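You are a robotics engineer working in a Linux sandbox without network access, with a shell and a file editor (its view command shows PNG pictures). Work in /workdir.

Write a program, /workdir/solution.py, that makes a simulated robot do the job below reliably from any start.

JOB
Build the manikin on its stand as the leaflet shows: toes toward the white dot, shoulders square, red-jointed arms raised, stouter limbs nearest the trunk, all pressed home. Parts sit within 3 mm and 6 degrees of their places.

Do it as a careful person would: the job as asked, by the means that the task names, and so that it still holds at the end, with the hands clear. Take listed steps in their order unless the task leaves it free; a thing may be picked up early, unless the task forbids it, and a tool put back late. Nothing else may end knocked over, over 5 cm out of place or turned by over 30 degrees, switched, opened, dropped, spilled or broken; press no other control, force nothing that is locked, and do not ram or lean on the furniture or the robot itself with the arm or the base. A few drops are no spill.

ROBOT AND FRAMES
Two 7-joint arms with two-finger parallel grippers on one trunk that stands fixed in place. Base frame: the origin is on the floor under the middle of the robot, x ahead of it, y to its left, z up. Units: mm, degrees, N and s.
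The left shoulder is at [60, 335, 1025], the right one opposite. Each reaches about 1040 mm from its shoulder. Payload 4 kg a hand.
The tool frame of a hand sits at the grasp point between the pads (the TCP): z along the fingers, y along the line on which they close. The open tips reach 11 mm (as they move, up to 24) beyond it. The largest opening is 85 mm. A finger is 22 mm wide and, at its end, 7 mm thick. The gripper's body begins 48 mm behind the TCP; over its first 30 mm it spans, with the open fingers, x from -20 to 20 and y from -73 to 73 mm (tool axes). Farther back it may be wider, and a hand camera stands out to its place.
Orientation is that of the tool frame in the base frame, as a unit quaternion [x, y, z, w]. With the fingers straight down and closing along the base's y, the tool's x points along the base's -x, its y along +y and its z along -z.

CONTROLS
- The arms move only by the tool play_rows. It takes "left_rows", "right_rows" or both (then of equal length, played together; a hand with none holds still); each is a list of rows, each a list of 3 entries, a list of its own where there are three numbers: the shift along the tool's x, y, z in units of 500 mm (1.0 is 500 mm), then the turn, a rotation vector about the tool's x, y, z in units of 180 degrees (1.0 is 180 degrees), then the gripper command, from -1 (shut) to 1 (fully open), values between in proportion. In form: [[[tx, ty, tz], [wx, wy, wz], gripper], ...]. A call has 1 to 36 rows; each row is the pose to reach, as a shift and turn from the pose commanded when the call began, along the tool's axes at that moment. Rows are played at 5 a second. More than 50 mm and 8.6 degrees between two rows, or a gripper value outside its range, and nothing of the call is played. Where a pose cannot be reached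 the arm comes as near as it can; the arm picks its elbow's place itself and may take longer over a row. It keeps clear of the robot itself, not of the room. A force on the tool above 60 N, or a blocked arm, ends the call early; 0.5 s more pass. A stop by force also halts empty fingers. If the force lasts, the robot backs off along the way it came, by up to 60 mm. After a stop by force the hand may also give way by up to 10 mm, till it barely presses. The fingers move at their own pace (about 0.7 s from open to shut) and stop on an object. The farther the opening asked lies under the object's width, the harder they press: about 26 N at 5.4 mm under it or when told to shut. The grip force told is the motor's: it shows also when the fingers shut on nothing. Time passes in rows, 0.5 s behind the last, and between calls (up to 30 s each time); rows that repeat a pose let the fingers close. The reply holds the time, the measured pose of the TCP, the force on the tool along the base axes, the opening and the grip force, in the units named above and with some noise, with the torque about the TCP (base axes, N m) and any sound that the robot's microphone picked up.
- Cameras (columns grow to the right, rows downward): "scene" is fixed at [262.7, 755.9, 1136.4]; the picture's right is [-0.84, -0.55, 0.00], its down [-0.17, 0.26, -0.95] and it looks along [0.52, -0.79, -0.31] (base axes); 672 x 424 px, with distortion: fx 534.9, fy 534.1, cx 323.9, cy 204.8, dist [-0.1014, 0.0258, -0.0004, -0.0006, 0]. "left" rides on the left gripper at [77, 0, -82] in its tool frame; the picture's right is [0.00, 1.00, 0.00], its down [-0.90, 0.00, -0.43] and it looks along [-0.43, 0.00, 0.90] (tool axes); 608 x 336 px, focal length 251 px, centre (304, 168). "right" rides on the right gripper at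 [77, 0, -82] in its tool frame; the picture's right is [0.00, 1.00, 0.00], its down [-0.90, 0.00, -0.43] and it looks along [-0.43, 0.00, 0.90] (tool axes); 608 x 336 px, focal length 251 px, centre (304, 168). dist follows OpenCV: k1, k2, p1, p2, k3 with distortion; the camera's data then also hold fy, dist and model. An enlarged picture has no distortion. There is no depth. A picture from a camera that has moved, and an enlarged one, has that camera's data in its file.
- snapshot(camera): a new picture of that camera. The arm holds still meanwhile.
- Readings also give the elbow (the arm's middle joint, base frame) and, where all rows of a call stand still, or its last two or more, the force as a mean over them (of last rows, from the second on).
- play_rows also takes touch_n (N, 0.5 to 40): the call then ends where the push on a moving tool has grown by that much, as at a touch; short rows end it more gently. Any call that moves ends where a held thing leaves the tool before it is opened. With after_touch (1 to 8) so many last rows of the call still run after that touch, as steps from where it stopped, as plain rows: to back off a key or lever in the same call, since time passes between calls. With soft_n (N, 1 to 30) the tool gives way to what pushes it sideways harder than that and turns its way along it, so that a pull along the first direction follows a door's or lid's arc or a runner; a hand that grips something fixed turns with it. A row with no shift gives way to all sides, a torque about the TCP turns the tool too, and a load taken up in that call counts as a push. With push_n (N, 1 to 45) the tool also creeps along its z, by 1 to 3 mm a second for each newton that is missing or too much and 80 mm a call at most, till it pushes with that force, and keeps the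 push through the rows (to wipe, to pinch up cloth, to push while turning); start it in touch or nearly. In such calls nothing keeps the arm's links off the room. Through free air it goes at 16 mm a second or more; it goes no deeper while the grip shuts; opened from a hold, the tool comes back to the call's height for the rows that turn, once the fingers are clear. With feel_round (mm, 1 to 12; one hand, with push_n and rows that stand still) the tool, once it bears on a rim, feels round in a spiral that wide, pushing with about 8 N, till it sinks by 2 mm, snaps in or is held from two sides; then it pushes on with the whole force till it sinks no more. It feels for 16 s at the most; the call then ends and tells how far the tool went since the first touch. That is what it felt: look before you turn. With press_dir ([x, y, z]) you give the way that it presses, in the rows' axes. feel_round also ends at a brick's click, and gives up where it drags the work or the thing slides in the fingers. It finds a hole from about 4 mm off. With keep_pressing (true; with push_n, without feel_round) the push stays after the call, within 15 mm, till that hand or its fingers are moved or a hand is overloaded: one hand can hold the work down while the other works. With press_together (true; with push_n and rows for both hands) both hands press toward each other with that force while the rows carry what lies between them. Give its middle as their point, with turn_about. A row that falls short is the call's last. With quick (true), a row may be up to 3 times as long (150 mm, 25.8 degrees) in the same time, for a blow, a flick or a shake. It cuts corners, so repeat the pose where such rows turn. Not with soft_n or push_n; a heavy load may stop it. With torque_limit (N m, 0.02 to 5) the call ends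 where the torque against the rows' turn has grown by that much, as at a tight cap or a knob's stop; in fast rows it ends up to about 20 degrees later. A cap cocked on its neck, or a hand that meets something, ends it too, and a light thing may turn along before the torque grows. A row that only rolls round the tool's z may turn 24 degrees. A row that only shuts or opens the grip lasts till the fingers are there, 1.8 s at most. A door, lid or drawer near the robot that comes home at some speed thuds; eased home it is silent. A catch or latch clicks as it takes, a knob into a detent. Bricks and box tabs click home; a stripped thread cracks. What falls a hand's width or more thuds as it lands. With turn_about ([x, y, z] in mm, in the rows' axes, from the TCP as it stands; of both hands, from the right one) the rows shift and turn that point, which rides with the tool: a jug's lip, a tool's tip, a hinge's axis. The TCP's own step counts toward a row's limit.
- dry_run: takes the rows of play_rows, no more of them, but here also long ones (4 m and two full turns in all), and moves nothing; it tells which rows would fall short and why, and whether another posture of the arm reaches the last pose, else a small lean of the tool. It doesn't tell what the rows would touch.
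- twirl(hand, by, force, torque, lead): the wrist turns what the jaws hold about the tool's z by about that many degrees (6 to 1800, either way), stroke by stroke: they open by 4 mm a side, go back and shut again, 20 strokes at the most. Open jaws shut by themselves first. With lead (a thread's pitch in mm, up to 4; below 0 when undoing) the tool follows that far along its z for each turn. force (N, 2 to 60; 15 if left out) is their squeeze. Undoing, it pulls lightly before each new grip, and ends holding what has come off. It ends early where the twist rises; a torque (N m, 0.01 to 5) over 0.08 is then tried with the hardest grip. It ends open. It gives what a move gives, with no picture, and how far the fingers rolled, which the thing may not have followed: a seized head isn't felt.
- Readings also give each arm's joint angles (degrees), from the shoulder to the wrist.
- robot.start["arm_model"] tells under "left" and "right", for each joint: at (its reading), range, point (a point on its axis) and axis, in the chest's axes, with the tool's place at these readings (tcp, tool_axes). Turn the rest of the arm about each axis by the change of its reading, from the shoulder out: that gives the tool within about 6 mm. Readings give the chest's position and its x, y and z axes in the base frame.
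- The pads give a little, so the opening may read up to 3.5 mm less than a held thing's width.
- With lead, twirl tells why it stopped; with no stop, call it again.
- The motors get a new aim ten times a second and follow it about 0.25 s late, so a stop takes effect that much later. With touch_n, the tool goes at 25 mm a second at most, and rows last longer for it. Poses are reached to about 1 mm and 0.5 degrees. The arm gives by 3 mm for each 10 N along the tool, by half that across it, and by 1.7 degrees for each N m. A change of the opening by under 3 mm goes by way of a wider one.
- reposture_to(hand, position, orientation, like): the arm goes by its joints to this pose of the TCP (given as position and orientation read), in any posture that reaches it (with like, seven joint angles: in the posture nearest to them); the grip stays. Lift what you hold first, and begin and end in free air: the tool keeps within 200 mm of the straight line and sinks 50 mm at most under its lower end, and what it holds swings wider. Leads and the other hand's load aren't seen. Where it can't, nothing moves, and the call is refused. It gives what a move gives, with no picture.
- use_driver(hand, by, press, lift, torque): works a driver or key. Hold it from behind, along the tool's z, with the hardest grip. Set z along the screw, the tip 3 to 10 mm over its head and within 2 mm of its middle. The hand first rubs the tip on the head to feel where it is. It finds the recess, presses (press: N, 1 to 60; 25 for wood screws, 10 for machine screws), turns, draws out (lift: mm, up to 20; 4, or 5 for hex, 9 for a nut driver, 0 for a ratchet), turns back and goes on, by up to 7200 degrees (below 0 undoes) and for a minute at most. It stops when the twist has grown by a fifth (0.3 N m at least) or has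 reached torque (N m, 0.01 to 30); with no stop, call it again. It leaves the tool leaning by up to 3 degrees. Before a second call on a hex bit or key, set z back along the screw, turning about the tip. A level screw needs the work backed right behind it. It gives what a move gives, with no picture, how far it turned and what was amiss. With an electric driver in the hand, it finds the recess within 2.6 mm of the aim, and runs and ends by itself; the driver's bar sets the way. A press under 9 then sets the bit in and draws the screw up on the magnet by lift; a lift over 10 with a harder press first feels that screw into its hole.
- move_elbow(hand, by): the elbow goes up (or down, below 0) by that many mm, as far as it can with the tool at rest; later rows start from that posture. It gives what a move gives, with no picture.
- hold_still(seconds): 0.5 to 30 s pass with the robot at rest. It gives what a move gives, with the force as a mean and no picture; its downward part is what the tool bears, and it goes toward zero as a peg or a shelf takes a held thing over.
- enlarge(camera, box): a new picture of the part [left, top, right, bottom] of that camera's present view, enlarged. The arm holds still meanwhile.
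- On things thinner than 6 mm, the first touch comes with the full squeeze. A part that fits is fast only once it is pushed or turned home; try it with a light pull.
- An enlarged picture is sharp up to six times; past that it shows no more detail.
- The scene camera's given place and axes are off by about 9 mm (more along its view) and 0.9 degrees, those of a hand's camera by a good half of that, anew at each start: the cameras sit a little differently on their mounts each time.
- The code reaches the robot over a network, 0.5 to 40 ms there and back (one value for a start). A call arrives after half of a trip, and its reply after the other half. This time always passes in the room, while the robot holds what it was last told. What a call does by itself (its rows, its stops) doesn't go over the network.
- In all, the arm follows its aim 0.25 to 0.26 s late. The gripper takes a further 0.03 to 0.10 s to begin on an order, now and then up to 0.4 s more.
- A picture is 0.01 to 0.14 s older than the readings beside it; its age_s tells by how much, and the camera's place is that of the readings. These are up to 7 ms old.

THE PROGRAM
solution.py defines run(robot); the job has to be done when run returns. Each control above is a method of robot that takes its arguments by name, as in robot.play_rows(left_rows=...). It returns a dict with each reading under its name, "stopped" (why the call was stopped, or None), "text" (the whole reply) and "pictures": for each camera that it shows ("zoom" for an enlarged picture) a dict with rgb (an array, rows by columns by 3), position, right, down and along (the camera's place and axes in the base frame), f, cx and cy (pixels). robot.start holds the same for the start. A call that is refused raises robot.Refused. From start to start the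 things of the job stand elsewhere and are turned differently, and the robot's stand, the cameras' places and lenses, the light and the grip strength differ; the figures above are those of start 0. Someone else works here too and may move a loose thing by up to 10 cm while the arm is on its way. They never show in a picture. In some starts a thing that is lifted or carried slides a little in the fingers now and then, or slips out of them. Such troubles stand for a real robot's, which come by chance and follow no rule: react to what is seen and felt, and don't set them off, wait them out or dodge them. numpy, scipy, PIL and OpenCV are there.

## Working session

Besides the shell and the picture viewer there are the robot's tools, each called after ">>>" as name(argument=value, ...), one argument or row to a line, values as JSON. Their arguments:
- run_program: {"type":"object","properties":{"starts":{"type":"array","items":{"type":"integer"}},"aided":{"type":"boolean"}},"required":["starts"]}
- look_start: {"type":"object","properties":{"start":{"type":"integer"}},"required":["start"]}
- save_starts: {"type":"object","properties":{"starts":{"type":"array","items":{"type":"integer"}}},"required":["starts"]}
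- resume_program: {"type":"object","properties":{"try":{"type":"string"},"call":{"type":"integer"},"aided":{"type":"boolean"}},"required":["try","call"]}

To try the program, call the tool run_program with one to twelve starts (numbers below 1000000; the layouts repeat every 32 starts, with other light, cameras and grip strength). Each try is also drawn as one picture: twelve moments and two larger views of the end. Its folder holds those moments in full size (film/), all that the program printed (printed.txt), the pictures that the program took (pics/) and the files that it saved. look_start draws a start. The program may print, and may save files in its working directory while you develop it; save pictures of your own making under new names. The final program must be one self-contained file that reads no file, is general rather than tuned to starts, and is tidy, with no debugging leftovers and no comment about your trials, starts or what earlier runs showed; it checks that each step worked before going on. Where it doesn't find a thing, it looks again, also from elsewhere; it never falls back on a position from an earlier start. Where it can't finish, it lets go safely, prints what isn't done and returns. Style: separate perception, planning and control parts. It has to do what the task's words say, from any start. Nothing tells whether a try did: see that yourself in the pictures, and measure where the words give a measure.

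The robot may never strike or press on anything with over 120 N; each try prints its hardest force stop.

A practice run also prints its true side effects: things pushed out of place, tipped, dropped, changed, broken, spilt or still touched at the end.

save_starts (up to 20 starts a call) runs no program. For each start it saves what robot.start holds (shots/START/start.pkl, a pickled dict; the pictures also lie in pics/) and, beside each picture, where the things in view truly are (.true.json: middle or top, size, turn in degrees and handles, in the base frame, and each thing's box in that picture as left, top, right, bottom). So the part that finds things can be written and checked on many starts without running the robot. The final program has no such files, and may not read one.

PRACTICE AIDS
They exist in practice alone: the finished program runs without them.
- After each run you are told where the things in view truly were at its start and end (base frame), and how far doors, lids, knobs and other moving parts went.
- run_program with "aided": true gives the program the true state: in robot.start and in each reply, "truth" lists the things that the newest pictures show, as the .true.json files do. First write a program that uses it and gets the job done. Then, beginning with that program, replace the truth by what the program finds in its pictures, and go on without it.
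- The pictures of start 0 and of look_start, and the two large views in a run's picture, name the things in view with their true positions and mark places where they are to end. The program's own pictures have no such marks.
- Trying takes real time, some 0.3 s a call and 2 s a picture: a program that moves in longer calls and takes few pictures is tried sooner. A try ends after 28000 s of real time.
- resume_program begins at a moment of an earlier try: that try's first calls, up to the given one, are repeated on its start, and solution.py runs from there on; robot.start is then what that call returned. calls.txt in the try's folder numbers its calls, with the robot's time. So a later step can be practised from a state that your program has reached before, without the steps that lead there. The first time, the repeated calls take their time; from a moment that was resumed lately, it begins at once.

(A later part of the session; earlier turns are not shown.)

```bash
cd /workdir && cat src/1_model.py src/2_perception.py
```

```text
"""Builds the drawing manikin on its stand, in the order of its leaflet.

Model:       the shapes of the parts and of the gripper.
Perception:  finds the parts and fits their outlines to the hand cameras' pictures.
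Planning:    chooses hand, grasp and route by reach and clearance.
Control:     moves the arms, grips, and presses parts home by feel.
Job:         ties these together and checks each step.

Lengths are in mm, angles in degrees, forces in N.  A pose is a 4 x 4 matrix.
"""
import itertools
import re
from collections import Counter
from dataclasses import dataclass, field
from functools import cache, cached_property

import cv2
import numpy as np
from scipy.ndimage import gaussian_filter
from scipy.optimize import least_squares
from scipy.spatial import ConvexHull
from scipy.spatial.transform import Rotation

# ======================================================================== geometry

UP = np.array([0.0, 0.0, 1.0])


def frame(rotation=np.eye(3), origin=(0, 0, 0)):
    pose = np.eye(4)
    pose[:3, :3], pose[:3, 3] = rotation, origin
    return pose


def turn(axes, angles):
    return frame(Rotation.from_euler(axes, angles, degrees=True).as_matrix())


def shift(*offset):
    return frame(origin=np.hstack(offset))


def apply(pose, points):
    """Maps points by a pose, or by each of a stack of poses."""
    points = np.asarray(points, float)
    if points.ndim == 1:
        return pose[..., :3, :3] @ points + pose[..., :3, 3]
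    return points @ np.swapaxes(pose[..., :3, :3], -1, -2) + pose[..., None, :3, 3]


def inverse(pose):
    return np.linalg.inv(pose)


def pose_of(step):
    """The pose(s) for a shift and a rotation vector, six numbers each."""
    step = np.asarray(step, float)
    pose = np.zeros(step.shape[:-1] + (4, 4))
    pose[..., :3, :3] = Rotation.from_rotvec(step[..., 3:], degrees=True).as_matrix()
    pose[..., :3, 3], pose[..., 3, 3] = step[..., :3], 1
    return pose


def step_of(pose):
    return np.r_[pose[:3, 3], Rotation.from_matrix(pose[:3, :3]).as_rotvec(degrees=True)]


def unit(vector):
    return vector / np.linalg.norm(vector, axis=-1, keepdims=True)


def angle_between(a, b):
    return np.degrees(np.arccos(np.clip((unit(a) * unit(b)).sum(-1), -1, 1)))


def bearing(vector):
    return np.degrees(np.arctan2(vector[..., 1], vector[..., 0]))


def wrapped(angle, period=360):
    return (angle + period / 2) % period - period / 2


def levelled(pose):
    return shift(pose[:3, 3]) @ turn("z", bearing(pose[:3, 0]))


def leaning(heading, lean):
    """Tool orientation with level jaws and the camera on top, leaning forward from straight down."""
    return turn("ZY", [heading, -lean]) @ np.diag([1.0, -1, -1, 1])


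# =========================================================================== model

USUAL_TABLE_HEIGHT = 740.0
STAND_HEIGHT, STAND_RADIUS, MAT_HEIGHT = 18.0, 55.0, 9.0
CAMERA_MOUNT = shift(77, 0, -82) @ turn("xyz", [-25.5, 0, 90])


class Piece:
    """A convex solid of one material."""

    def __init__(self, material, points):
        self.material, self.points = material, np.asarray(points, float)
        self.faces = np.unique(ConvexHull(self.points).equations.round(5), axis=0)
        self.centre = (self.points.min(0) + self.points.max(0)) / 2
        self.radius = np.linalg.norm(self.points - self.centre, axis=1).max()

    @cached_property
    def skin(self):
        """Points all over the surface, about 1.5 mm apart on a small piece."""
        spacing = max(1.5, self.radius / 14)
        corners = self.points[ConvexHull(self.points).simplices]
        shares = np.array([(a, b, 8 - a - b) for a in range(9) for b in range(9 - a)]) / 8
        points = (shares @ corners).reshape(-1, 3)
        return points[np.unique((points / spacing).round(), axis=0, return_index=True)[1]]

    def crossing(self, origin, ends):
        """Where the rays from origin (at 0) through the ends (at 1) enter and leave the solid."""
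        gap = -(self.faces[:, :3] @ origin + self.faces[:, 3])
        rate = (ends - origin) @ self.faces[:, :3].T
        at = gap / np.where(abs(rate) < 1e-9, 1e-9, rate)
        return np.where(rate < 0, at, -np.inf).max(1), np.where(rate >= 0, at, np.inf).min(1)


def lathe(material, profile, squash=1.0, at=(0, 0), sides=24):
    """A turned piece from (height, radius) pairs, squashed front to back."""
    angles = np.arange(sides) * 2 * np.pi / sides
    ring = np.c_[np.cos(angles), squash * np.sin(angles)]
    return Piece(material, np.concatenate([np.c_[at + r * ring, np.full(sides, z)] for z, r in profile]))


def ball(material, radius, centre, top=None):
    heights = np.linspace(0, top or centre + 0.8 * radius, 7)
    return lathe(material, [(z, np.sqrt(radius ** 2 - (z - centre) ** 2)) for z in heights])


def pin(base, length=8, at=(0, 0)):
    return lathe("steel", [(base, 2), (base + length - 1.6, 2), (base + length, 1.1)], at=at, sides=12)


def sole():
    points = []
    for z, bevel in ((0, 0), (8.4, 0), (9.2, 0.8)):
        for half, end, corner, way in ((6.6, 8.2, 3.4, 1), (7.3, -22.8, 6.0, -1)):
            for side, angle in itertools.product((1, -1), np.linspace(0, np.pi / 2, 5)):
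                points.append([side * (half - corner + (corner - bevel) * np.cos(angle)),
                               end + way * ((corner - bevel) * np.sin(angle) - corner), z])
    return Piece("wood", points)


def block(low, high):
    return Piece("black", list(itertools.product(*zip(low, high))))


class Kind:
    """A sort of part.  Its frame lies at the socket, z up along the pin, the front toward -y.

    period is the turn about z after which it looks the same, 0 for a round part."""

    def __init__(self, name, period, *pieces):
        self.name, self.period, self.pieces = name, period, pieces
        self.points = np.concatenate([piece.points for piece in pieces])
        self.solid = np.concatenate([piece.points for piece in pieces if piece.material != "steel"])
        self.centre = (self.solid.min(0) + self.solid.max(0)) / 2
        self.height = self.solid[:, 2].max()
        self.radius = np.linalg.norm(self.points - self.centre, axis=1).max()
        self.turn_per_mm = np.degrees(1 / np.hypot(*self.solid[:, :2].T).max()) if period else 0.0
        self.pins = [np.r_[piece.centre[:2], piece.points[:, 2].min()] for piece in pieces if piece.material == "steel"]

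    @cached_property
    def skin(self):
        return np.concatenate([piece.skin for piece in self.pieces])

    @cached_property
    def rests(self):
        """The orientations in which it lies still on a level surface, upright first."""
        masses = [ConvexHull(piece.points).volume * (4 if piece.material == "steel" else 1) for piece in self.pieces]
        weight = np.average([piece.centre for piece in self.pieces], 0, masses)
        rests = [np.eye(4)]
        for axis in "xy" if self.period == 360 else "x":
            heights = np.array([-apply(turn(axis, a), self.points - weight)[:, 2].min() for a in range(360)])
            for angle in range(20, 341 if self.period == 360 else 181):
                around = np.roll(heights, 20 - angle)[:41] - heights[angle]
                sideways = axis == "x" or abs(wrapped(angle - 90, 180)) < 10
                if sideways and around.argmin() == 20 and min(around[:20].max(), around[21:].max()) > 0.1:
                    rests.append(turn(axis, angle))
        return rests

    def set_down(self, orientation, spot):
        """Its pose when it rests in that orientation with its middle above the spot."""
        middle = apply(orientation, self.centre)
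        return shift(spot - np.r_[middle[:2], apply(orientation, self.points)[:, 2].min()]) @ orientation


def alike(kind):
    """The turns that leave a part looking the same."""
    return np.array([turn("z", angle) for angle in range(0, 360, kind.period or 10)])


STAND = Kind("stand", 360,
             lathe("brown", [(-12.1, 55), (-4.6, 54.9), (-2.3, 52.9), (0, 50)], at=(0, -6), sides=48),
             lathe("white", [(0.4, 6), (0.85, 6)], at=(0, -45)), pin(0, at=(12.5, 0)), pin(0, at=(-12.5, 0)))
FOOT = Kind("foot", 360, sole(), lathe("wood", [(9.2, 5.9), (13, 5.2)]), pin(13))
SHIN = Kind("shin", 0, ball("dark", 5.4, 4.1),
            lathe("wood", [(7, 4.9), (16, 6.07), (24, 6.83), (31, 7.2), (38, 6.8), (44, 5.5)]), pin(44))
THIGH = Kind("thigh", 0, ball("dark", 6.8, 5.1),
             lathe("wood", [(8, 5.95), (17, 7.85), (25, 9.14), (33, 9.79), (40, 9.45), (46, 8)]), pin(46, 15))
HIP = Kind("hip block", 180,
           lathe("wood", [(0, 21.57), (6, 21.86), (12, 21.09), (17, 19.92), (20, 17.04), (22, 14.05)], 0.6), pin(22))
WAIST = Kind("waist ball", 0, ball("dark", 11.33, 7.1, 14), pin(14))
CHEST = Kind("chest", 180,
             lathe("wood", [(0, 14.9), (10, 18), (20, 20.3), (29, 21.7), (36, 19), (39, 4)], 0.62), pin(39),
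             *[piece for x in (26.5, -26.5) for piece in (
                 lathe("wood", [(20.8, 2.7), (25, 7.5), (30.8, 7.5), (34, 5.5)], at=(x, 0)), pin(34, at=(x, 0)))])
HEAD = Kind("head", 0, ball("dark", 5.97, 4.6),
            lathe("wood", [(8.6, 5.6), (13.2, 9.07), (21.4, 11.47), (27.4, 11.43), (34, 8.13), (36.4, 3.5)]))
UPPER_ARM = Kind("upper arm", 0, ball("red", 6.25, 4.5),
                 lathe("wood", [(8, 5.67), (14, 6.89), (20, 7.18), (26, 6.73), (32, 5.95), (37, 5.14)]), pin(37))
FOREARM = Kind("forearm", 0, ball("red", 5.3, 3.86),
               lathe("wood", [(7, 4.89), (13, 5.67), (19, 5.54), (25, 4.96), (31, 4.16)]), pin(31))
HAND = Kind("hand", 180, ball("red", 5.09, 3.75),
            lathe("wood", [(9.2, 4.5), (15.2, 6.74), (23, 5.9), (27, 2.14)], 0.63))
PEG = Kind("peg", 0, lathe("black", [(0, 2), (7, 2)], sides=8))

# The leaflet's steps: the part, the height of its seat above the stand, and the seats' places across the figure.
LEAFLET = [(FOOT, 0, (12.5, -12.5)), (SHIN, 13, (12.5, -12.5)), (THIGH, 57, (12.5, -12.5)), (HIP, 103, (0,)),
           (WAIST, 125, (0,)), (CHEST, 139, (0,)), (HEAD, 178, (0,)), (UPPER_ARM, 173, (26.5, -26.5)),
           (FOREARM, 210, (26.5, -26.5)), (HAND, 241, (26.5, -26.5))]
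PARTS = [kind for kind, _, _ in LEAFLET]

# Where on each part the pads should bear: front to back, and height.
GRIP_POINTS = {FOOT: [(-1, 7.6), (-6, 9)], SHIN: [(0, 31)], THIGH: [(0, 34)], HIP: [(0, 12)], WAIST: [(0, 7.4)],
               CHEST: [(0, 28)], HEAD: [(0, 24.4)], UPPER_ARM: [(0, 19.5)], FOREARM: [(0, 15)], HAND: [(0, 16)]}


@dataclass(eq=False)
class Body:
    kind: Kind
    pose: np.ndarray

    @property
    def centre(self):
        return apply(self.pose, self.kind.centre)

    @property
    def points(self):
        return apply(self.pose, self.kind.points)

    @property
    def upright(self):
        return angle_between(self.pose[:3, 2], UP) < 8


def joined(bodies):
    """Several bodies as one, in the frame of the first."""
    pose = bodies[0].pose
    pieces = [Piece(piece.material, apply(inverse(pose) @ body.pose, piece.points)) for body in bodies for piece in body.kind.pieces]
    return Body(Kind(bodies[0].kind.name, 360, *pieces), pose)


class Figure:
    """The stand, and the parts on it by their places (across the figure, height)."""

    def __init__(self, stand):
        self.stand, self.parts = stand, {}

    @property
    def bodies(self):
        return [self.stand, *self.parts.values()]

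    def move(self, change):
        for body in self.bodies:
            body.pose = change @ body.pose

    def pins_at(self, place):
        """The pins that hold the part at this place, each with the body that it belongs to."""
        planned = apply(self.stand.pose, (place[0], 0, place[1]))
        pins = [(apply(body.pose, base), body) for body in self.bodies for base in body.kind.pins]
        return [(base, body) for base, body in pins if abs(base[2] - planned[2]) < 4 and np.linalg.norm(base - planned) < 17]

    def bearers(self, place):
        return [body for _, body in self.pins_at(place)]

    def seat(self, place):
        """Where a part belongs: square to the stand, on the pins that bear it."""
        return frame(self.stand.pose[:3, :3], np.mean([base for base, _ in self.pins_at(place)], 0))

    def put(self, place, kind, twist=0.0, gap=0.0):
        """Notes a part at its place, turned that far from square and standing that proud; what is above rides on it."""
        self.parts[place] = Body(kind, self.seat(place) @ shift(gap * UP) @ turn("z", twist))
        for other in sorted(self.parts, key=lambda other: other[1]):
            if other[1] > place[1] and self.bearers(other):
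                self.parts[other].pose = frame(self.parts[other].pose[:3, :3], self.seat(other)[:3, 3])

    def twist(self, part):
        """How far a part is turned from square."""
        period = part.kind.period
        return wrapped(bearing(part.pose[:3, 0]) - bearing(self.stand.pose[:3, 0]), period) if period else 0.0

    def open_steps(self):
        """The leaflet's steps that aren't done, each as the kind of part and its empty places."""
        steps = [(kind, [(x, height) for x in across if (x, height) not in self.parts]) for kind, height, across in LEAFLET]
        return [(kind, places) for kind, places in steps if places]


@dataclass
class Ground:
    """What parts rest on: the table's height, the stand, and the mats with their pegs."""
    table: float
    stand: Body
    mats: list = field(default_factory=list)
    pegs: list = field(default_factory=list)

    def on_peg(self, body):
        return body.upright and any(np.linalg.norm((body.pose - peg.pose)[:3, 3]) < 3 for peg in self.pegs)

    def level(self, points, margin=0.0):
        """The height of the ground under these points, with the raised things grown by the margin."""
        level = np.full(np.shape(points)[:-1], self.table)
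        for mat in self.mats:
            on = (abs(apply(inverse(mat.pose), points)[..., :2]) < mat.kind.points[:, :2].max(0) + margin).all(-1)
            level = np.where(on, self.table + MAT_HEIGHT, level)
        on = np.linalg.norm((points - self.stand.centre)[..., :2], axis=-1) < STAND_RADIUS + margin
        return np.where(on, self.table + STAND_HEIGHT, level)


def fingertip(opening):
    """How far the fingers reach beyond the TCP."""
    return np.sqrt(57.5 ** 2 - (opening / 2 - 5.5) ** 2) - 33


def gripper_boxes(opening):
    """The gripper, its camera and the wrist as boxes (low corner, high corner) in the tool frame."""
    half, tip = opening / 2, fingertip(opening)
    finger = [((-11, half, tip - 37.5), (11, half + 7, tip)),
              ((-7, half, tip - 12), (7, half + 11.5, tip - 6)),
              ((-7, half, tip - 38), (7, half + 13.5, tip - 11)),
              ((-19.5, half, tip - 50), (19.5, half + 32, tip - 36))]
    mirrored = [((x0, -y1, z0), (x1, -y0, z1)) for (x0, y0, z0), (x1, y1, z1) in finger]
    span = min(half + 47, 73)
    body = [((-20, -span, -78), (20, span, tip - 50)), ((-38, -45, -170), (38, 45, -78)), ((-54, -22, -120), (-38, 22, -78))]
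    wrist = [((-48, -48, -200), (48, 48, -170)), ((-70, -70, -350), (70, 70, -200))]
    return np.array(finger + mirrored + body + wrist + [((38, -22, -125), (102, 22, -70))])


def swept(boxes, length):
    """The room that the boxes pass through as the tool backs off that far."""
    return boxes - [[0, 0, length], [0, 0, 0]]


def fingers(pose, opening):
    """The fingers as a body, for what they hide in a picture."""
    return Body(Kind("fingers", 360, *[block(*box) for box in gripper_boxes(opening)[:9]]), pose)


# ====================================================================== perception

WOOD_WARMTH = 0.25


@dataclass
class Mount:
    """How a hand's camera truly sits: a step in its own axes, and its arm's offset in the base frame."""
    step: np.ndarray = field(default_factory=lambda: np.zeros(6))
    offset: np.ndarray = field(default_factory=lambda: np.zeros(3))

    def camera(self, told):
        return shift(self.offset) @ told @ pose_of(self.step)


class View:
    """One picture with its camera."""

    def __init__(self, picture, mount):
        axes = np.array([picture["right"], picture["down"], picture["along"]], float).T
        self.told = frame(Rotation.from_matrix(axes).as_matrix(), picture["position"])
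        self.mount, self.focal = mount, picture["f"]
        self.middle = np.array([picture["cx"], picture["cy"]]) - 0.5
        self.rgb = cv2.GaussianBlur(picture["rgb"].astype(np.float32), (0, 0), 0.8)
        self.size = np.array(self.rgb.shape[1::-1])
        red, green, blue = np.log(self.rgb + 8).transpose(2, 0, 1)
        self.warmth, self.yellowness = red - blue, 2 * green - red - blue
        self.tones = np.dstack([self.warmth, self.yellowness, (red + green + blue) / 6])

    @property
    def pose(self):
        return self.mount.camera(self.told)

    @property
    def tool(self):
        return shift(self.mount.offset) @ self.told @ inverse(CAMERA_MOUNT)

    def project(self, points, pose=None):
        seen = apply(inverse(self.pose if pose is None else pose), points)
        return self.middle + self.focal * seen[..., :2] / np.maximum(seen[..., 2:], 1)

    def ray(self, pixel):
        pixel = np.asarray(pixel, float)
        return np.append((pixel - self.middle) / self.focal, np.ones(pixel.shape[:-1] + (1,)), -1) @ self.pose[:3, :3].T

    def on_level(self, pixel, height):
        eye, ray = self.pose[:3, 3], self.ray(pixel)
        return eye + ray * (height - eye[2]) / np.minimum(ray[..., 2:], -1e-6)

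    def scale(self, point):
        """Pixels for each mm at that point."""
        return self.focal / max(apply(inverse(self.pose), point)[2], 1)

    def shows(self, pixels, border=3):
        return ((pixels >= border) & (pixels <= self.size - 1 - border)).all(-1)

    def silhouette(self, bodies, materials=None):
        mask = np.zeros(self.warmth.shape, np.uint8)
        for body in bodies:
            for piece in body.kind.pieces:
                if materials is None or piece.material in materials:
                    pixels = np.clip(self.project(apply(body.pose, piece.points)), -4000, 4000)
                    cv2.fillConvexPoly(mask, cv2.convexHull((pixels * 8).astype(np.int32)), 1, shift=3)
        return mask > 0

    def edge_maps(self, slack):
        """For each of eight directions, how strong an edge lies within slack pixels."""
        tones = cv2.GaussianBlur(self.tones, (0, 0), 0.8)
        across, down = (cv2.Sobel(tones, -1, dx, 1 - dx) / 8 for dx in (1, 0))
        xx, xy, yy = (across * across).sum(2), (across * down).sum(2), (down * down).sum(2)
        strength = np.clip(np.sqrt(xx + yy) / 0.06 - 0.25, 0, 1)
        direction = np.arctan2(2 * xy, xx - yy)
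        disc = cv2.getStructuringElement(cv2.MORPH_ELLIPSE, (2 * slack + 1,) * 2)
        return np.array([cv2.GaussianBlur(cv2.dilate(strength * np.maximum(np.cos(direction - angle), 0) ** 2, disc),
                                          (0, 0), 0.6 * slack) for angle in np.arange(8) * np.pi / 4])

    def edges(self, pixels, normals, reach):
        """The colour edges next to these pixels along their normals: how far off, and whether there is one."""
        steps = np.arange(-reach - 2, reach + 2.01, 0.5)
        at = (pixels[:, None] + steps[:, None] * normals[:, None]).astype(np.float32)
        tones, rgb = (np.linalg.norm(np.gradient(cv2.remap(image, at, None, cv2.INTER_LINEAR,
                                                           borderMode=cv2.BORDER_REPLICATE), axis=1), axis=2) * 2
                      for image in (self.tones, self.rgb))
        peaks = (tones >= np.roll(tones, 1, 1)) & (tones >= np.roll(tones, -1, 1)) & (abs(steps) <= reach)
        merit = np.sqrt(tones) * peaks * np.exp(-0.5 * (steps / reach) ** 2)
        best = merit.argmax(1)
        rows = np.arange(len(best))
        weight = rgb ** 3 * (abs(steps - steps[best, None]) <= 2) + 1e-9
        return (weight * steps).sum(1) / weight.sum(1), (merit[rows, best] > 0) & (tones[rows, best] > 0.035)


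@dataclass
class Outline:
    """Points of a body, in its own frame, that lie on its visible outline in a view."""
    view: View
    points: np.ndarray
    normals: np.ndarray
    piece: np.ndarray

    def only(self, keep):
        return Outline(self.view, self.points[keep], self.normals[keep], self.piece[keep])


def trace(body, view, others=(), spacing=4.0):
    """The outline of a body's pieces, without what is hidden or lies against the same material."""
    points, normals, owners = [], [], []
    for index, piece in enumerate(body.kind.pieces):
        pixels = view.project(apply(body.pose, piece.points))
        ring = cv2.convexHull(pixels.astype(np.float32), returnPoints=False)[:, 0]
        ring = np.r_[ring, ring[0]]
        sides = np.diff(pixels[ring], axis=0)
        along = np.r_[0, np.cumsum(np.linalg.norm(sides, axis=1))]
        at = np.linspace(0, along[-1], int(np.clip(along[-1] / spacing, 8, 200)) + 1)[1:] - 1e-3
        points.append(np.column_stack([np.interp(at, along, column) for column in piece.points[ring].T]))
        normals.append(unit(sides[np.searchsorted(along, at) - 1] @ [[0, -1], [1, 0]]))
        owners.append(np.full(len(at), index))
    outline = Outline(view, *map(np.concatenate, (points, normals, owners)))
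    outline = outline.only(view.shows(view.project(apply(body.pose, outline.points))))

    camera = view.pose
    beside = apply(body.pose, outline.points) + outline.normals @ camera[:3, :2].T * 1.5 / view.scale(body.centre)
    materials = np.array([piece.material for piece in body.kind.pieces])[outline.piece]
    keep = np.ones(len(beside), bool)
    for other in (body, *others):
        eye, ends = apply(inverse(other.pose), camera[:3, 3]), apply(inverse(other.pose), beside)
        for index, piece in enumerate(other.kind.pieces):
            near = keep & (np.linalg.norm(np.cross(unit(ends - eye), piece.centre - eye), axis=1) < piece.radius)
            if other is body:
                near &= outline.piece != index
            if near.any():
                enters, leaves = piece.crossing(eye, ends[near])
                keep[near] = (enters >= leaves) | ((enters > 0.9995) & (materials[near] != piece.material))
    return outline.only(keep)


def search(outlines, place, spread):
    """The step, within about three spreads, whose pose place(step) lays the outlines best on edges."""
    random = np.random.default_rng(0)
    steps = np.vstack([np.zeros(6), random.normal(size=(2500, 6)) * spread * 1.3])
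    for slack, scatter in ((6, 0.25), (3, 0.1), (2, 0)):
        poses, merit = place(steps), -0.008 * ((steps / spread) ** 2).sum(1)
        for outline in outlines:
            few = outline.only(slice(None, None, len(outline.points) // 90 + 1))
            pixels = np.clip(outline.view.project(apply(poses, few.points)).round(), 0, outline.view.size - 1).astype(int)
            direction = (bearing(few.normals) / 22.5).round().astype(int) % 8
            merit += outline.view.edge_maps(slack)[direction, pixels[..., 1], pixels[..., 0]].mean(1)
        best = steps[np.argsort(-merit)[:30]]
        steps = np.vstack([best, np.repeat(best, 40, 0) + random.normal(size=(1200, 6)) * spread * scatter])
    return best[0]


@dataclass
class Fit:
    """A fitted body, and for each view which points of its outline lie on an edge."""
    body: Body
    hits: list

    @property
    def support(self):
        """The share of the outline that lies on edges."""
        return np.concatenate(self.hits).mean() if self.hits else 0.0

    @property
    def good(self):
        return self.support > 0.62


def fit(body, views, spread, others=(), about=None, wide=True):
    """Lays a body's outline on the edges in the views.

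    spread says how far it may shift and turn along the axes of the pose about (the base's, at its centre)."""
    spread = np.maximum(spread, 1e-3)
    about = shift(body.centre) if about is None else about

    def place(step):
        return about @ pose_of(step) @ inverse(about) @ body.pose

    def outlines_at(step):
        outlines = [trace(Body(body.kind, place(step)), view, others) for view in views]
        return [outline for outline in outlines if len(outline.points) >= 12]

    def match(step, reach):
        for outline in outlines_at(step):
            pixels = outline.view.project(apply(place(step), outline.points))
            off, found = outline.view.edges(pixels, outline.normals, reach)
            yield outline, pixels + off[:, None] * outline.normals, found, off

    def misses(step, matches):
        pose = place(step)
        return np.concatenate([((outline.view.project(apply(pose, outline.points)) - edge) * outline.normals).sum(1)[found]
                               for outline, edge, found, _ in matches] + [np.zeros(0)])

    step = search(outlines_at(np.zeros(6)), place, spread) if wide else np.zeros(6)
    for reach in (5, 4, 3, 2.5):
        matches = list(match(step, reach))
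        for _ in range(3):
            miss = misses(step, matches)
            slopes = np.column_stack([(misses(step + nudge, matches) - miss) * 100 for nudge in np.eye(6) * 0.01])
            weighted = slopes.T * 0.25 / (1 + (miss / (0.4 * reach)) ** 2)
            step = step - np.linalg.solve(weighted @ slopes + np.diag(spread ** -2.0), weighted @ miss + step / spread ** 2)
    return Fit(Body(body.kind, place(step)), [found & (abs(off) < 2) for _, _, found, off in match(step, 3)])


def register(view, body, others):
    """Shifts a view's camera so that it shows a body where that is known to be; gives whether the body was seen."""
    found = fit(body, [view], [1.5, 1.5, 1.5, 0, 0, 0], others)
    if found.good:
        view.told = shift(body.centre - found.body.centre) @ view.told
    return found.good
```

```bash
cd /workdir && cat src/3_finding.py
```

```text
def plan_view(view, image, height, xs, ys):
    """An image of the view, laid flat on a level plane over the grid xs, ys."""
    grid = np.dstack(np.meshgrid(xs, ys, [height], indexing="ij"))
    return cv2.remap(image, view.project(grid).astype(np.float32), None, cv2.INTER_LINEAR, borderMode=cv2.BORDER_REPLICATE)


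def spot_stand(view, table):
    """Roughly where the middle of the stand's top is: the most disc-like patch of brown on the table."""
    xs, ys = np.arange(520, 960, 3.0), np.arange(-420, 420, 3.0)
    brown = plan_view(view, np.clip(view.warmth - view.yellowness, 0, 1), table + STAND_HEIGHT / 2, xs, ys)
    radius = np.hypot(*np.mgrid[-27:28, -27:28]) * 3
    disc, ring = radius < STAND_RADIUS - 6, (radius > STAND_RADIUS + 10) & (radius < 81)
    match = cv2.filter2D(brown, -1, disc / disc.sum() - ring / ring.sum())
    row, column = np.unravel_index(match.argmax(), match.shape)
    return np.array([xs[row], ys[column], table + STAND_HEIGHT]) if match.max() > 0.2 else None


def find_stand(view, middle, others=()):
    """Fits the stand near that middle: first its rim, then the white dot and the pins."""
    disc = Body(Kind("disc", 0, STAND.pieces[0]), shift(middle + (0, 6, 0)))
    disc = fit(disc, [view], [5, 5, 6, 0, 0, 0], others).body
    poses = [disc.pose @ shift(0, -6, 0) @ turn("z", yaw) @ shift(0, 6, 0) for yaw in range(0, 360, 3)]
    circle = np.c_[np.cos(np.arange(12) * np.pi / 6), np.sin(np.arange(12) * np.pi / 6), np.zeros(12)]
    inner, outer = (cv2.remap(np.log(view.rgb[..., 2] + 8), view.project(apply(np.array(poses), STAND.pieces[1].centre + r * circle))
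                              .astype(np.float32), None, cv2.INTER_LINEAR, borderMode=cv2.BORDER_REPLICATE) for r in (3, 10))
    stand = Body(STAND, poses[np.argmax(inner.mean(1) - outer.mean(1))])
    return fit(stand, [view], [2, 2, 2, 0.5, 0.5, 3], others)


def calibrate(sightings, mounts):
    """Sets the mounts so that all sightings (view, fitted stand) agree, and gives the stand."""
    seen = [inverse(view.pose) @ stand.pose for view, stand in sightings]
    level = levelled(sightings[0][1].pose)

    def misses(x):
        mounts[0].step, mounts[1].step, mounts[1].offset = x[:6], x[6:12], x[12:15]
        stand = level @ pose_of([*x[15:18], 0, 0, x[18]])
        out = [x[:15] / ([4] * 3 + [0.4] * 3 + [4] * 3 + [0.4] * 3 + [1] * 3)]
        for (view, _), relative in zip(sightings, seen):
            found = view.pose @ relative
            miss, ray = found[:3, 3] - stand[:3, 3], unit(stand[:3, 3] - view.pose[:3, 3])
            out += [np.cross(ray, miss) / 0.15, [ray @ miss / 1.0], step_of(inverse(stand) @ found)[3:] / (0.6, 0.6, 0.25)]
        return np.concatenate(out)

    start = np.r_[mounts[0].step, mounts[1].step, mounts[1].offset, np.zeros(4)]
    x = least_squares(misses, least_squares(misses, start).x, loss="soft_l1", f_scale=1.5).x
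    return Body(STAND, level @ pose_of([*x[15:18], 0, 0, x[18]])), np.sqrt(np.mean(misses(x) ** 2))


def find_mats(view, table):
    """The blue mats that lie wholly in the view."""
    xs, ys = np.arange(540, 960, 2.0), np.arange(-560, 560, 2.0)
    warmth = plan_view(view, view.warmth, table + MAT_HEIGHT, xs, ys)
    blue = cv2.morphologyEx((warmth < np.median(warmth) - 0.27).astype(np.uint8), cv2.MORPH_OPEN, np.ones((5, 5), np.uint8))
    for contour in cv2.findContours(blue, cv2.RETR_EXTERNAL, cv2.CHAIN_APPROX_SIMPLE)[0]:
        (row, column), (length, width), angle = cv2.minAreaRect(contour[..., ::-1].copy())
        pose = shift(xs[0] + 2 * row, ys[0] + 2 * column, table) @ turn("z", angle)
        mat = Body(Kind("mat", 180, block((-length, -width, 0), (length, width, MAT_HEIGHT))), pose)
        if min(length, width) > 40 and view.shows(view.project(apply(pose, mat.kind.points))).all():
            yield mat


@dataclass
class Patch:
    """A patch of wood colour in a view: its pixels, their middle, and about where that lies."""
    rows: np.ndarray
    columns: np.ndarray
    pixel: np.ndarray
    spot: np.ndarray
    whole: bool


def wood_in(view, ground, known):
    """Where a view shows wood that the known bodies don't explain, and where it shows those bodies."""
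    scale = view.scale(view.on_level(view.size / 2, ground.table))
    window = np.ones((int(50 * scale) | 1,) * 2, np.uint8)
    backdrop = cv2.morphologyEx(cv2.medianBlur(view.warmth, 5), cv2.MORPH_OPEN, window)
    wood = (view.warmth - backdrop > 0.22 + 0.35 * np.clip(-backdrop, 0, 1)) | (view.rgb[..., :2].min(2) > 245)
    brush = np.ones((3, 3), np.uint8)
    stand, parts = (cv2.dilate(view.silhouette(bodies).astype(np.uint8), brush, iterations=int(scale) + 1) > 0
                    for bodies in ([ground.stand], [body for body in known if body is not ground.stand]))
    if (stand & ~parts).any():
        warmth, yellowness, _ = np.median(view.tones[stand & ~parts], 0)
        wood[stand] = ((abs(view.yellowness - yellowness) > 0.1) & (view.warmth > 0.5 * warmth))[stand]
    return cv2.morphologyEx((wood & ~parts).astype(np.uint8), cv2.MORPH_OPEN, brush), parts


def patches(view, ground, known):
    """The patches of wood colour, of a part's size, that the known bodies don't explain."""
    count, labels, boxes, middles = cv2.connectedComponentsWithStats(wood_in(view, ground, known)[0])
    for label in range(1, count):
        left, top, width, height, area = boxes[label]
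        spot = view.on_level(middles[label], ground.table + 15)
        if 45 < area / view.scale(spot) ** 2 < 4000:
            rows, columns = np.nonzero(labels == label)
            if np.percentile(view.warmth[rows, columns], 85) > WOOD_WARMTH:
                whole = view.shows(np.array([[left, top], [left + width, top + height]]), 2).all()
                yield Patch(rows, columns, middles[label], spot, whole)


def overlap(body, view, patch):
    """How well a body's silhouette covers a patch, and its pose slid along the ground to where it does so best."""
    corner = np.array([patch.columns.min(), patch.rows.min()]) - 40
    drawn = np.zeros((np.ptp(patch.rows) + 80, np.ptp(patch.columns) + 80), np.uint8)
    for piece in body.kind.pieces[::-1]:
        hull = cv2.convexHull(((view.project(apply(body.pose, piece.points)) - corner) * 8).astype(np.int32))
        cv2.fillConvexPoly(drawn, hull, 1 if piece.material == "steel" else 2, shift=3)
    moments = cv2.moments((drawn == 2).astype(np.uint8))
    middle = np.array([moments["m10"], moments["m01"]]) / max(moments["m00"], 1)
    move = (patch.pixel - corner - middle).round().astype(int)
    covered = np.roll(drawn, move[::-1], (0, 1))[patch.rows - corner[1], patch.columns - corner[0]]
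    slide = view.on_level(patch.pixel, body.centre[2]) - view.on_level(middle + corner, body.centre[2])
    return (covered == 2).sum() / (moments["m00"] + (covered == 0).sum()), shift(slide) @ body.pose


def find_standing(view, patch, kinds, ground, others):
    """The part of these kinds that, standing on a mat, explains a patch best; None where none does."""
    guesses = []
    for kind in kinds:
        rise = kind.centre[2] * UP
        spot = view.on_level(patch.pixel, ground.table + MAT_HEIGHT + rise[2]) - rise
        tried = [(*overlap(Body(kind, kind.set_down(turn("z", heading), spot)), view, patch), kind)
                 for heading in range(0, max(kind.period, 1), 15)]
        guesses += sorted(tried, key=lambda guess: -guess[0])[:1 + (kind is FOOT)]
    guesses.sort(key=lambda guess: -guess[0])
    results = [(1.5, None)]
    for share, pose, kind in guesses[:5]:
        if share > max(0.5, guesses[0][0] - 0.1):
            found = fit(Body(kind, pose), [view], [1, 1, 0.3, 0, 0, 6 * (kind.period > 0)], others)
            if found.good:
                results.append((found.support + overlap(found.body, view, patch)[0], found.body))
    return max(results, key=lambda result: result[0])[1]


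class Hull:
    """The room about a spot that unexplained wood may fill, as several views have it."""
    CELL = 1.5

    def __init__(self, views, spot, ground, known):
        self.cells = np.moveaxis(np.mgrid[-51:52:self.CELL, -51:52:self.CELL, -3:70:self.CELL], 0, -1) + (*spot[:2], ground.table)
        votes = []
        for view in views:
            wood, hidden = wood_in(view, ground, known)
            vote = np.pad(np.where(wood, view.warmth > WOOD_WARMTH, -1) * ~hidden, 1)
            pixels = np.clip(view.project(self.cells).round().astype(int) + 1, 0, view.size + 1)
            votes.append(vote[pixels[..., 1], pixels[..., 0]])
        agreed = np.maximum(np.sum(votes, 0), 0) / np.maximum(np.abs(votes).sum(0), 0.6 * len(views))
        self.filled = gaussian_filter(agreed ** 2 * (self.cells[..., 2] > ground.level(self.cells, -2)), 0.8, mode="constant")

    def holds(self, points):
        """How surely wood lies at these points."""
        index = ((points - self.cells[0, 0, 0]) / self.CELL).round().astype(int)
        return self.filled[tuple(np.moveaxis(np.clip(index, 0, np.array(self.filled.shape) - 1), -1, 0))]

    def best_pose(self, kind):
        """The pose in which a part fills the hull best, and how well it does."""
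        random = np.random.default_rng(0)
        points = 0.9 * (random.permutation(np.concatenate([piece.skin for piece in kind.pieces if piece.material != "steel"]))[:100] - kind.centre)
        chance = gaussian_filter(self.filled, 2).ravel() ** 4 + 1e-12
        steps = np.c_[random.choice(self.cells.reshape(-1, 3), 20000, p=chance / chance.sum()),
                      Rotation.from_quat(random.normal(size=(20000, 4))).as_rotvec(degrees=True)]
        for scatter in (2, 1.4, 1, 0.6, 0.3, 0):
            merit = self.holds(apply(pose_of(steps), points)).mean(1)
            best = steps[np.argsort(-merit)[:60]]
            steps = np.vstack([best, np.repeat(best, 50, 0) + random.normal(size=(3000, 6)) * scatter * (1, 1, 1, 6, 6, 6)])
        return pose_of(best[0]) @ shift(-kind.centre), merit.max()


def tumble(body, views, others):
    """Fits a body that is free to shift and turn every way, over again while it gains."""
    best = Fit(body, [])
    for _ in range(4):
        about = best.body.pose @ shift(body.kind.centre)
        found = fit(best.body, views, [1.2, 1.2, 1.5, 5, 5, 8 * (body.kind.period > 0)], others, about)
        if found.support < best.support + 0.02:
            break
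        best = found
    return best


def settled(body, ground):
    """The body in the nearest pose in which it lies still on level ground."""
    up = body.pose[2, :3]
    ups = np.concatenate([(rest @ alike(body.kind))[:, 2, :3] for rest in body.kind.rests])
    nearest = ups[np.argmax(ups @ up)]
    tip = pose_of(np.r_[0, 0, 0, np.cross(nearest, up) / np.sinc(angle_between(nearest, up) / 180) * 180 / np.pi])
    return Body(body.kind, body.kind.set_down(frame(body.pose[:3, :3]) @ tip, np.r_[body.centre[:2], ground.level(body.centre)]))


def is_borne(body, ground, others):
    """Whether a body can lie where it is: not in the ground, and on it or against something."""
    gap = (body.points[:, 2] - ground.level(body.points, -2)).min()
    return gap > -2.5 and (gap < 3 or any(np.linalg.norm(other.centre - body.centre) < other.kind.radius + body.kind.radius
                                          for other in others + ground.pegs))


def find_fallen(views, spot, kinds, ground, others):
    """The part of these kinds that the views show near a spot, however it lies; None where they show none."""
    hull, results = Hull(views, spot, ground, others), [(0.72, None)]
    for kind in kinds:
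        pose, share = hull.best_pose(kind)
        ways = [turn("ZX", [spin, flip]) for spin in range(0, max(kind.period, 1), 90) for flip in (0, 180)] if share > 0.4 else []
        for way in ways:
            free = tumble(Body(kind, pose @ shift(kind.centre) @ way @ shift(-kind.centre)), views, others)
            level = fit(settled(free.body, ground), views, [1.2, 1.2, 0.3, 0, 0, 5], others)
            results += [(found.support + bonus, found.body) for found, bonus in ((free, 0), (level, 0.03))
                        if is_borne(found.body, ground, others)]
    return max(results, key=lambda result: result[0])[1]
```

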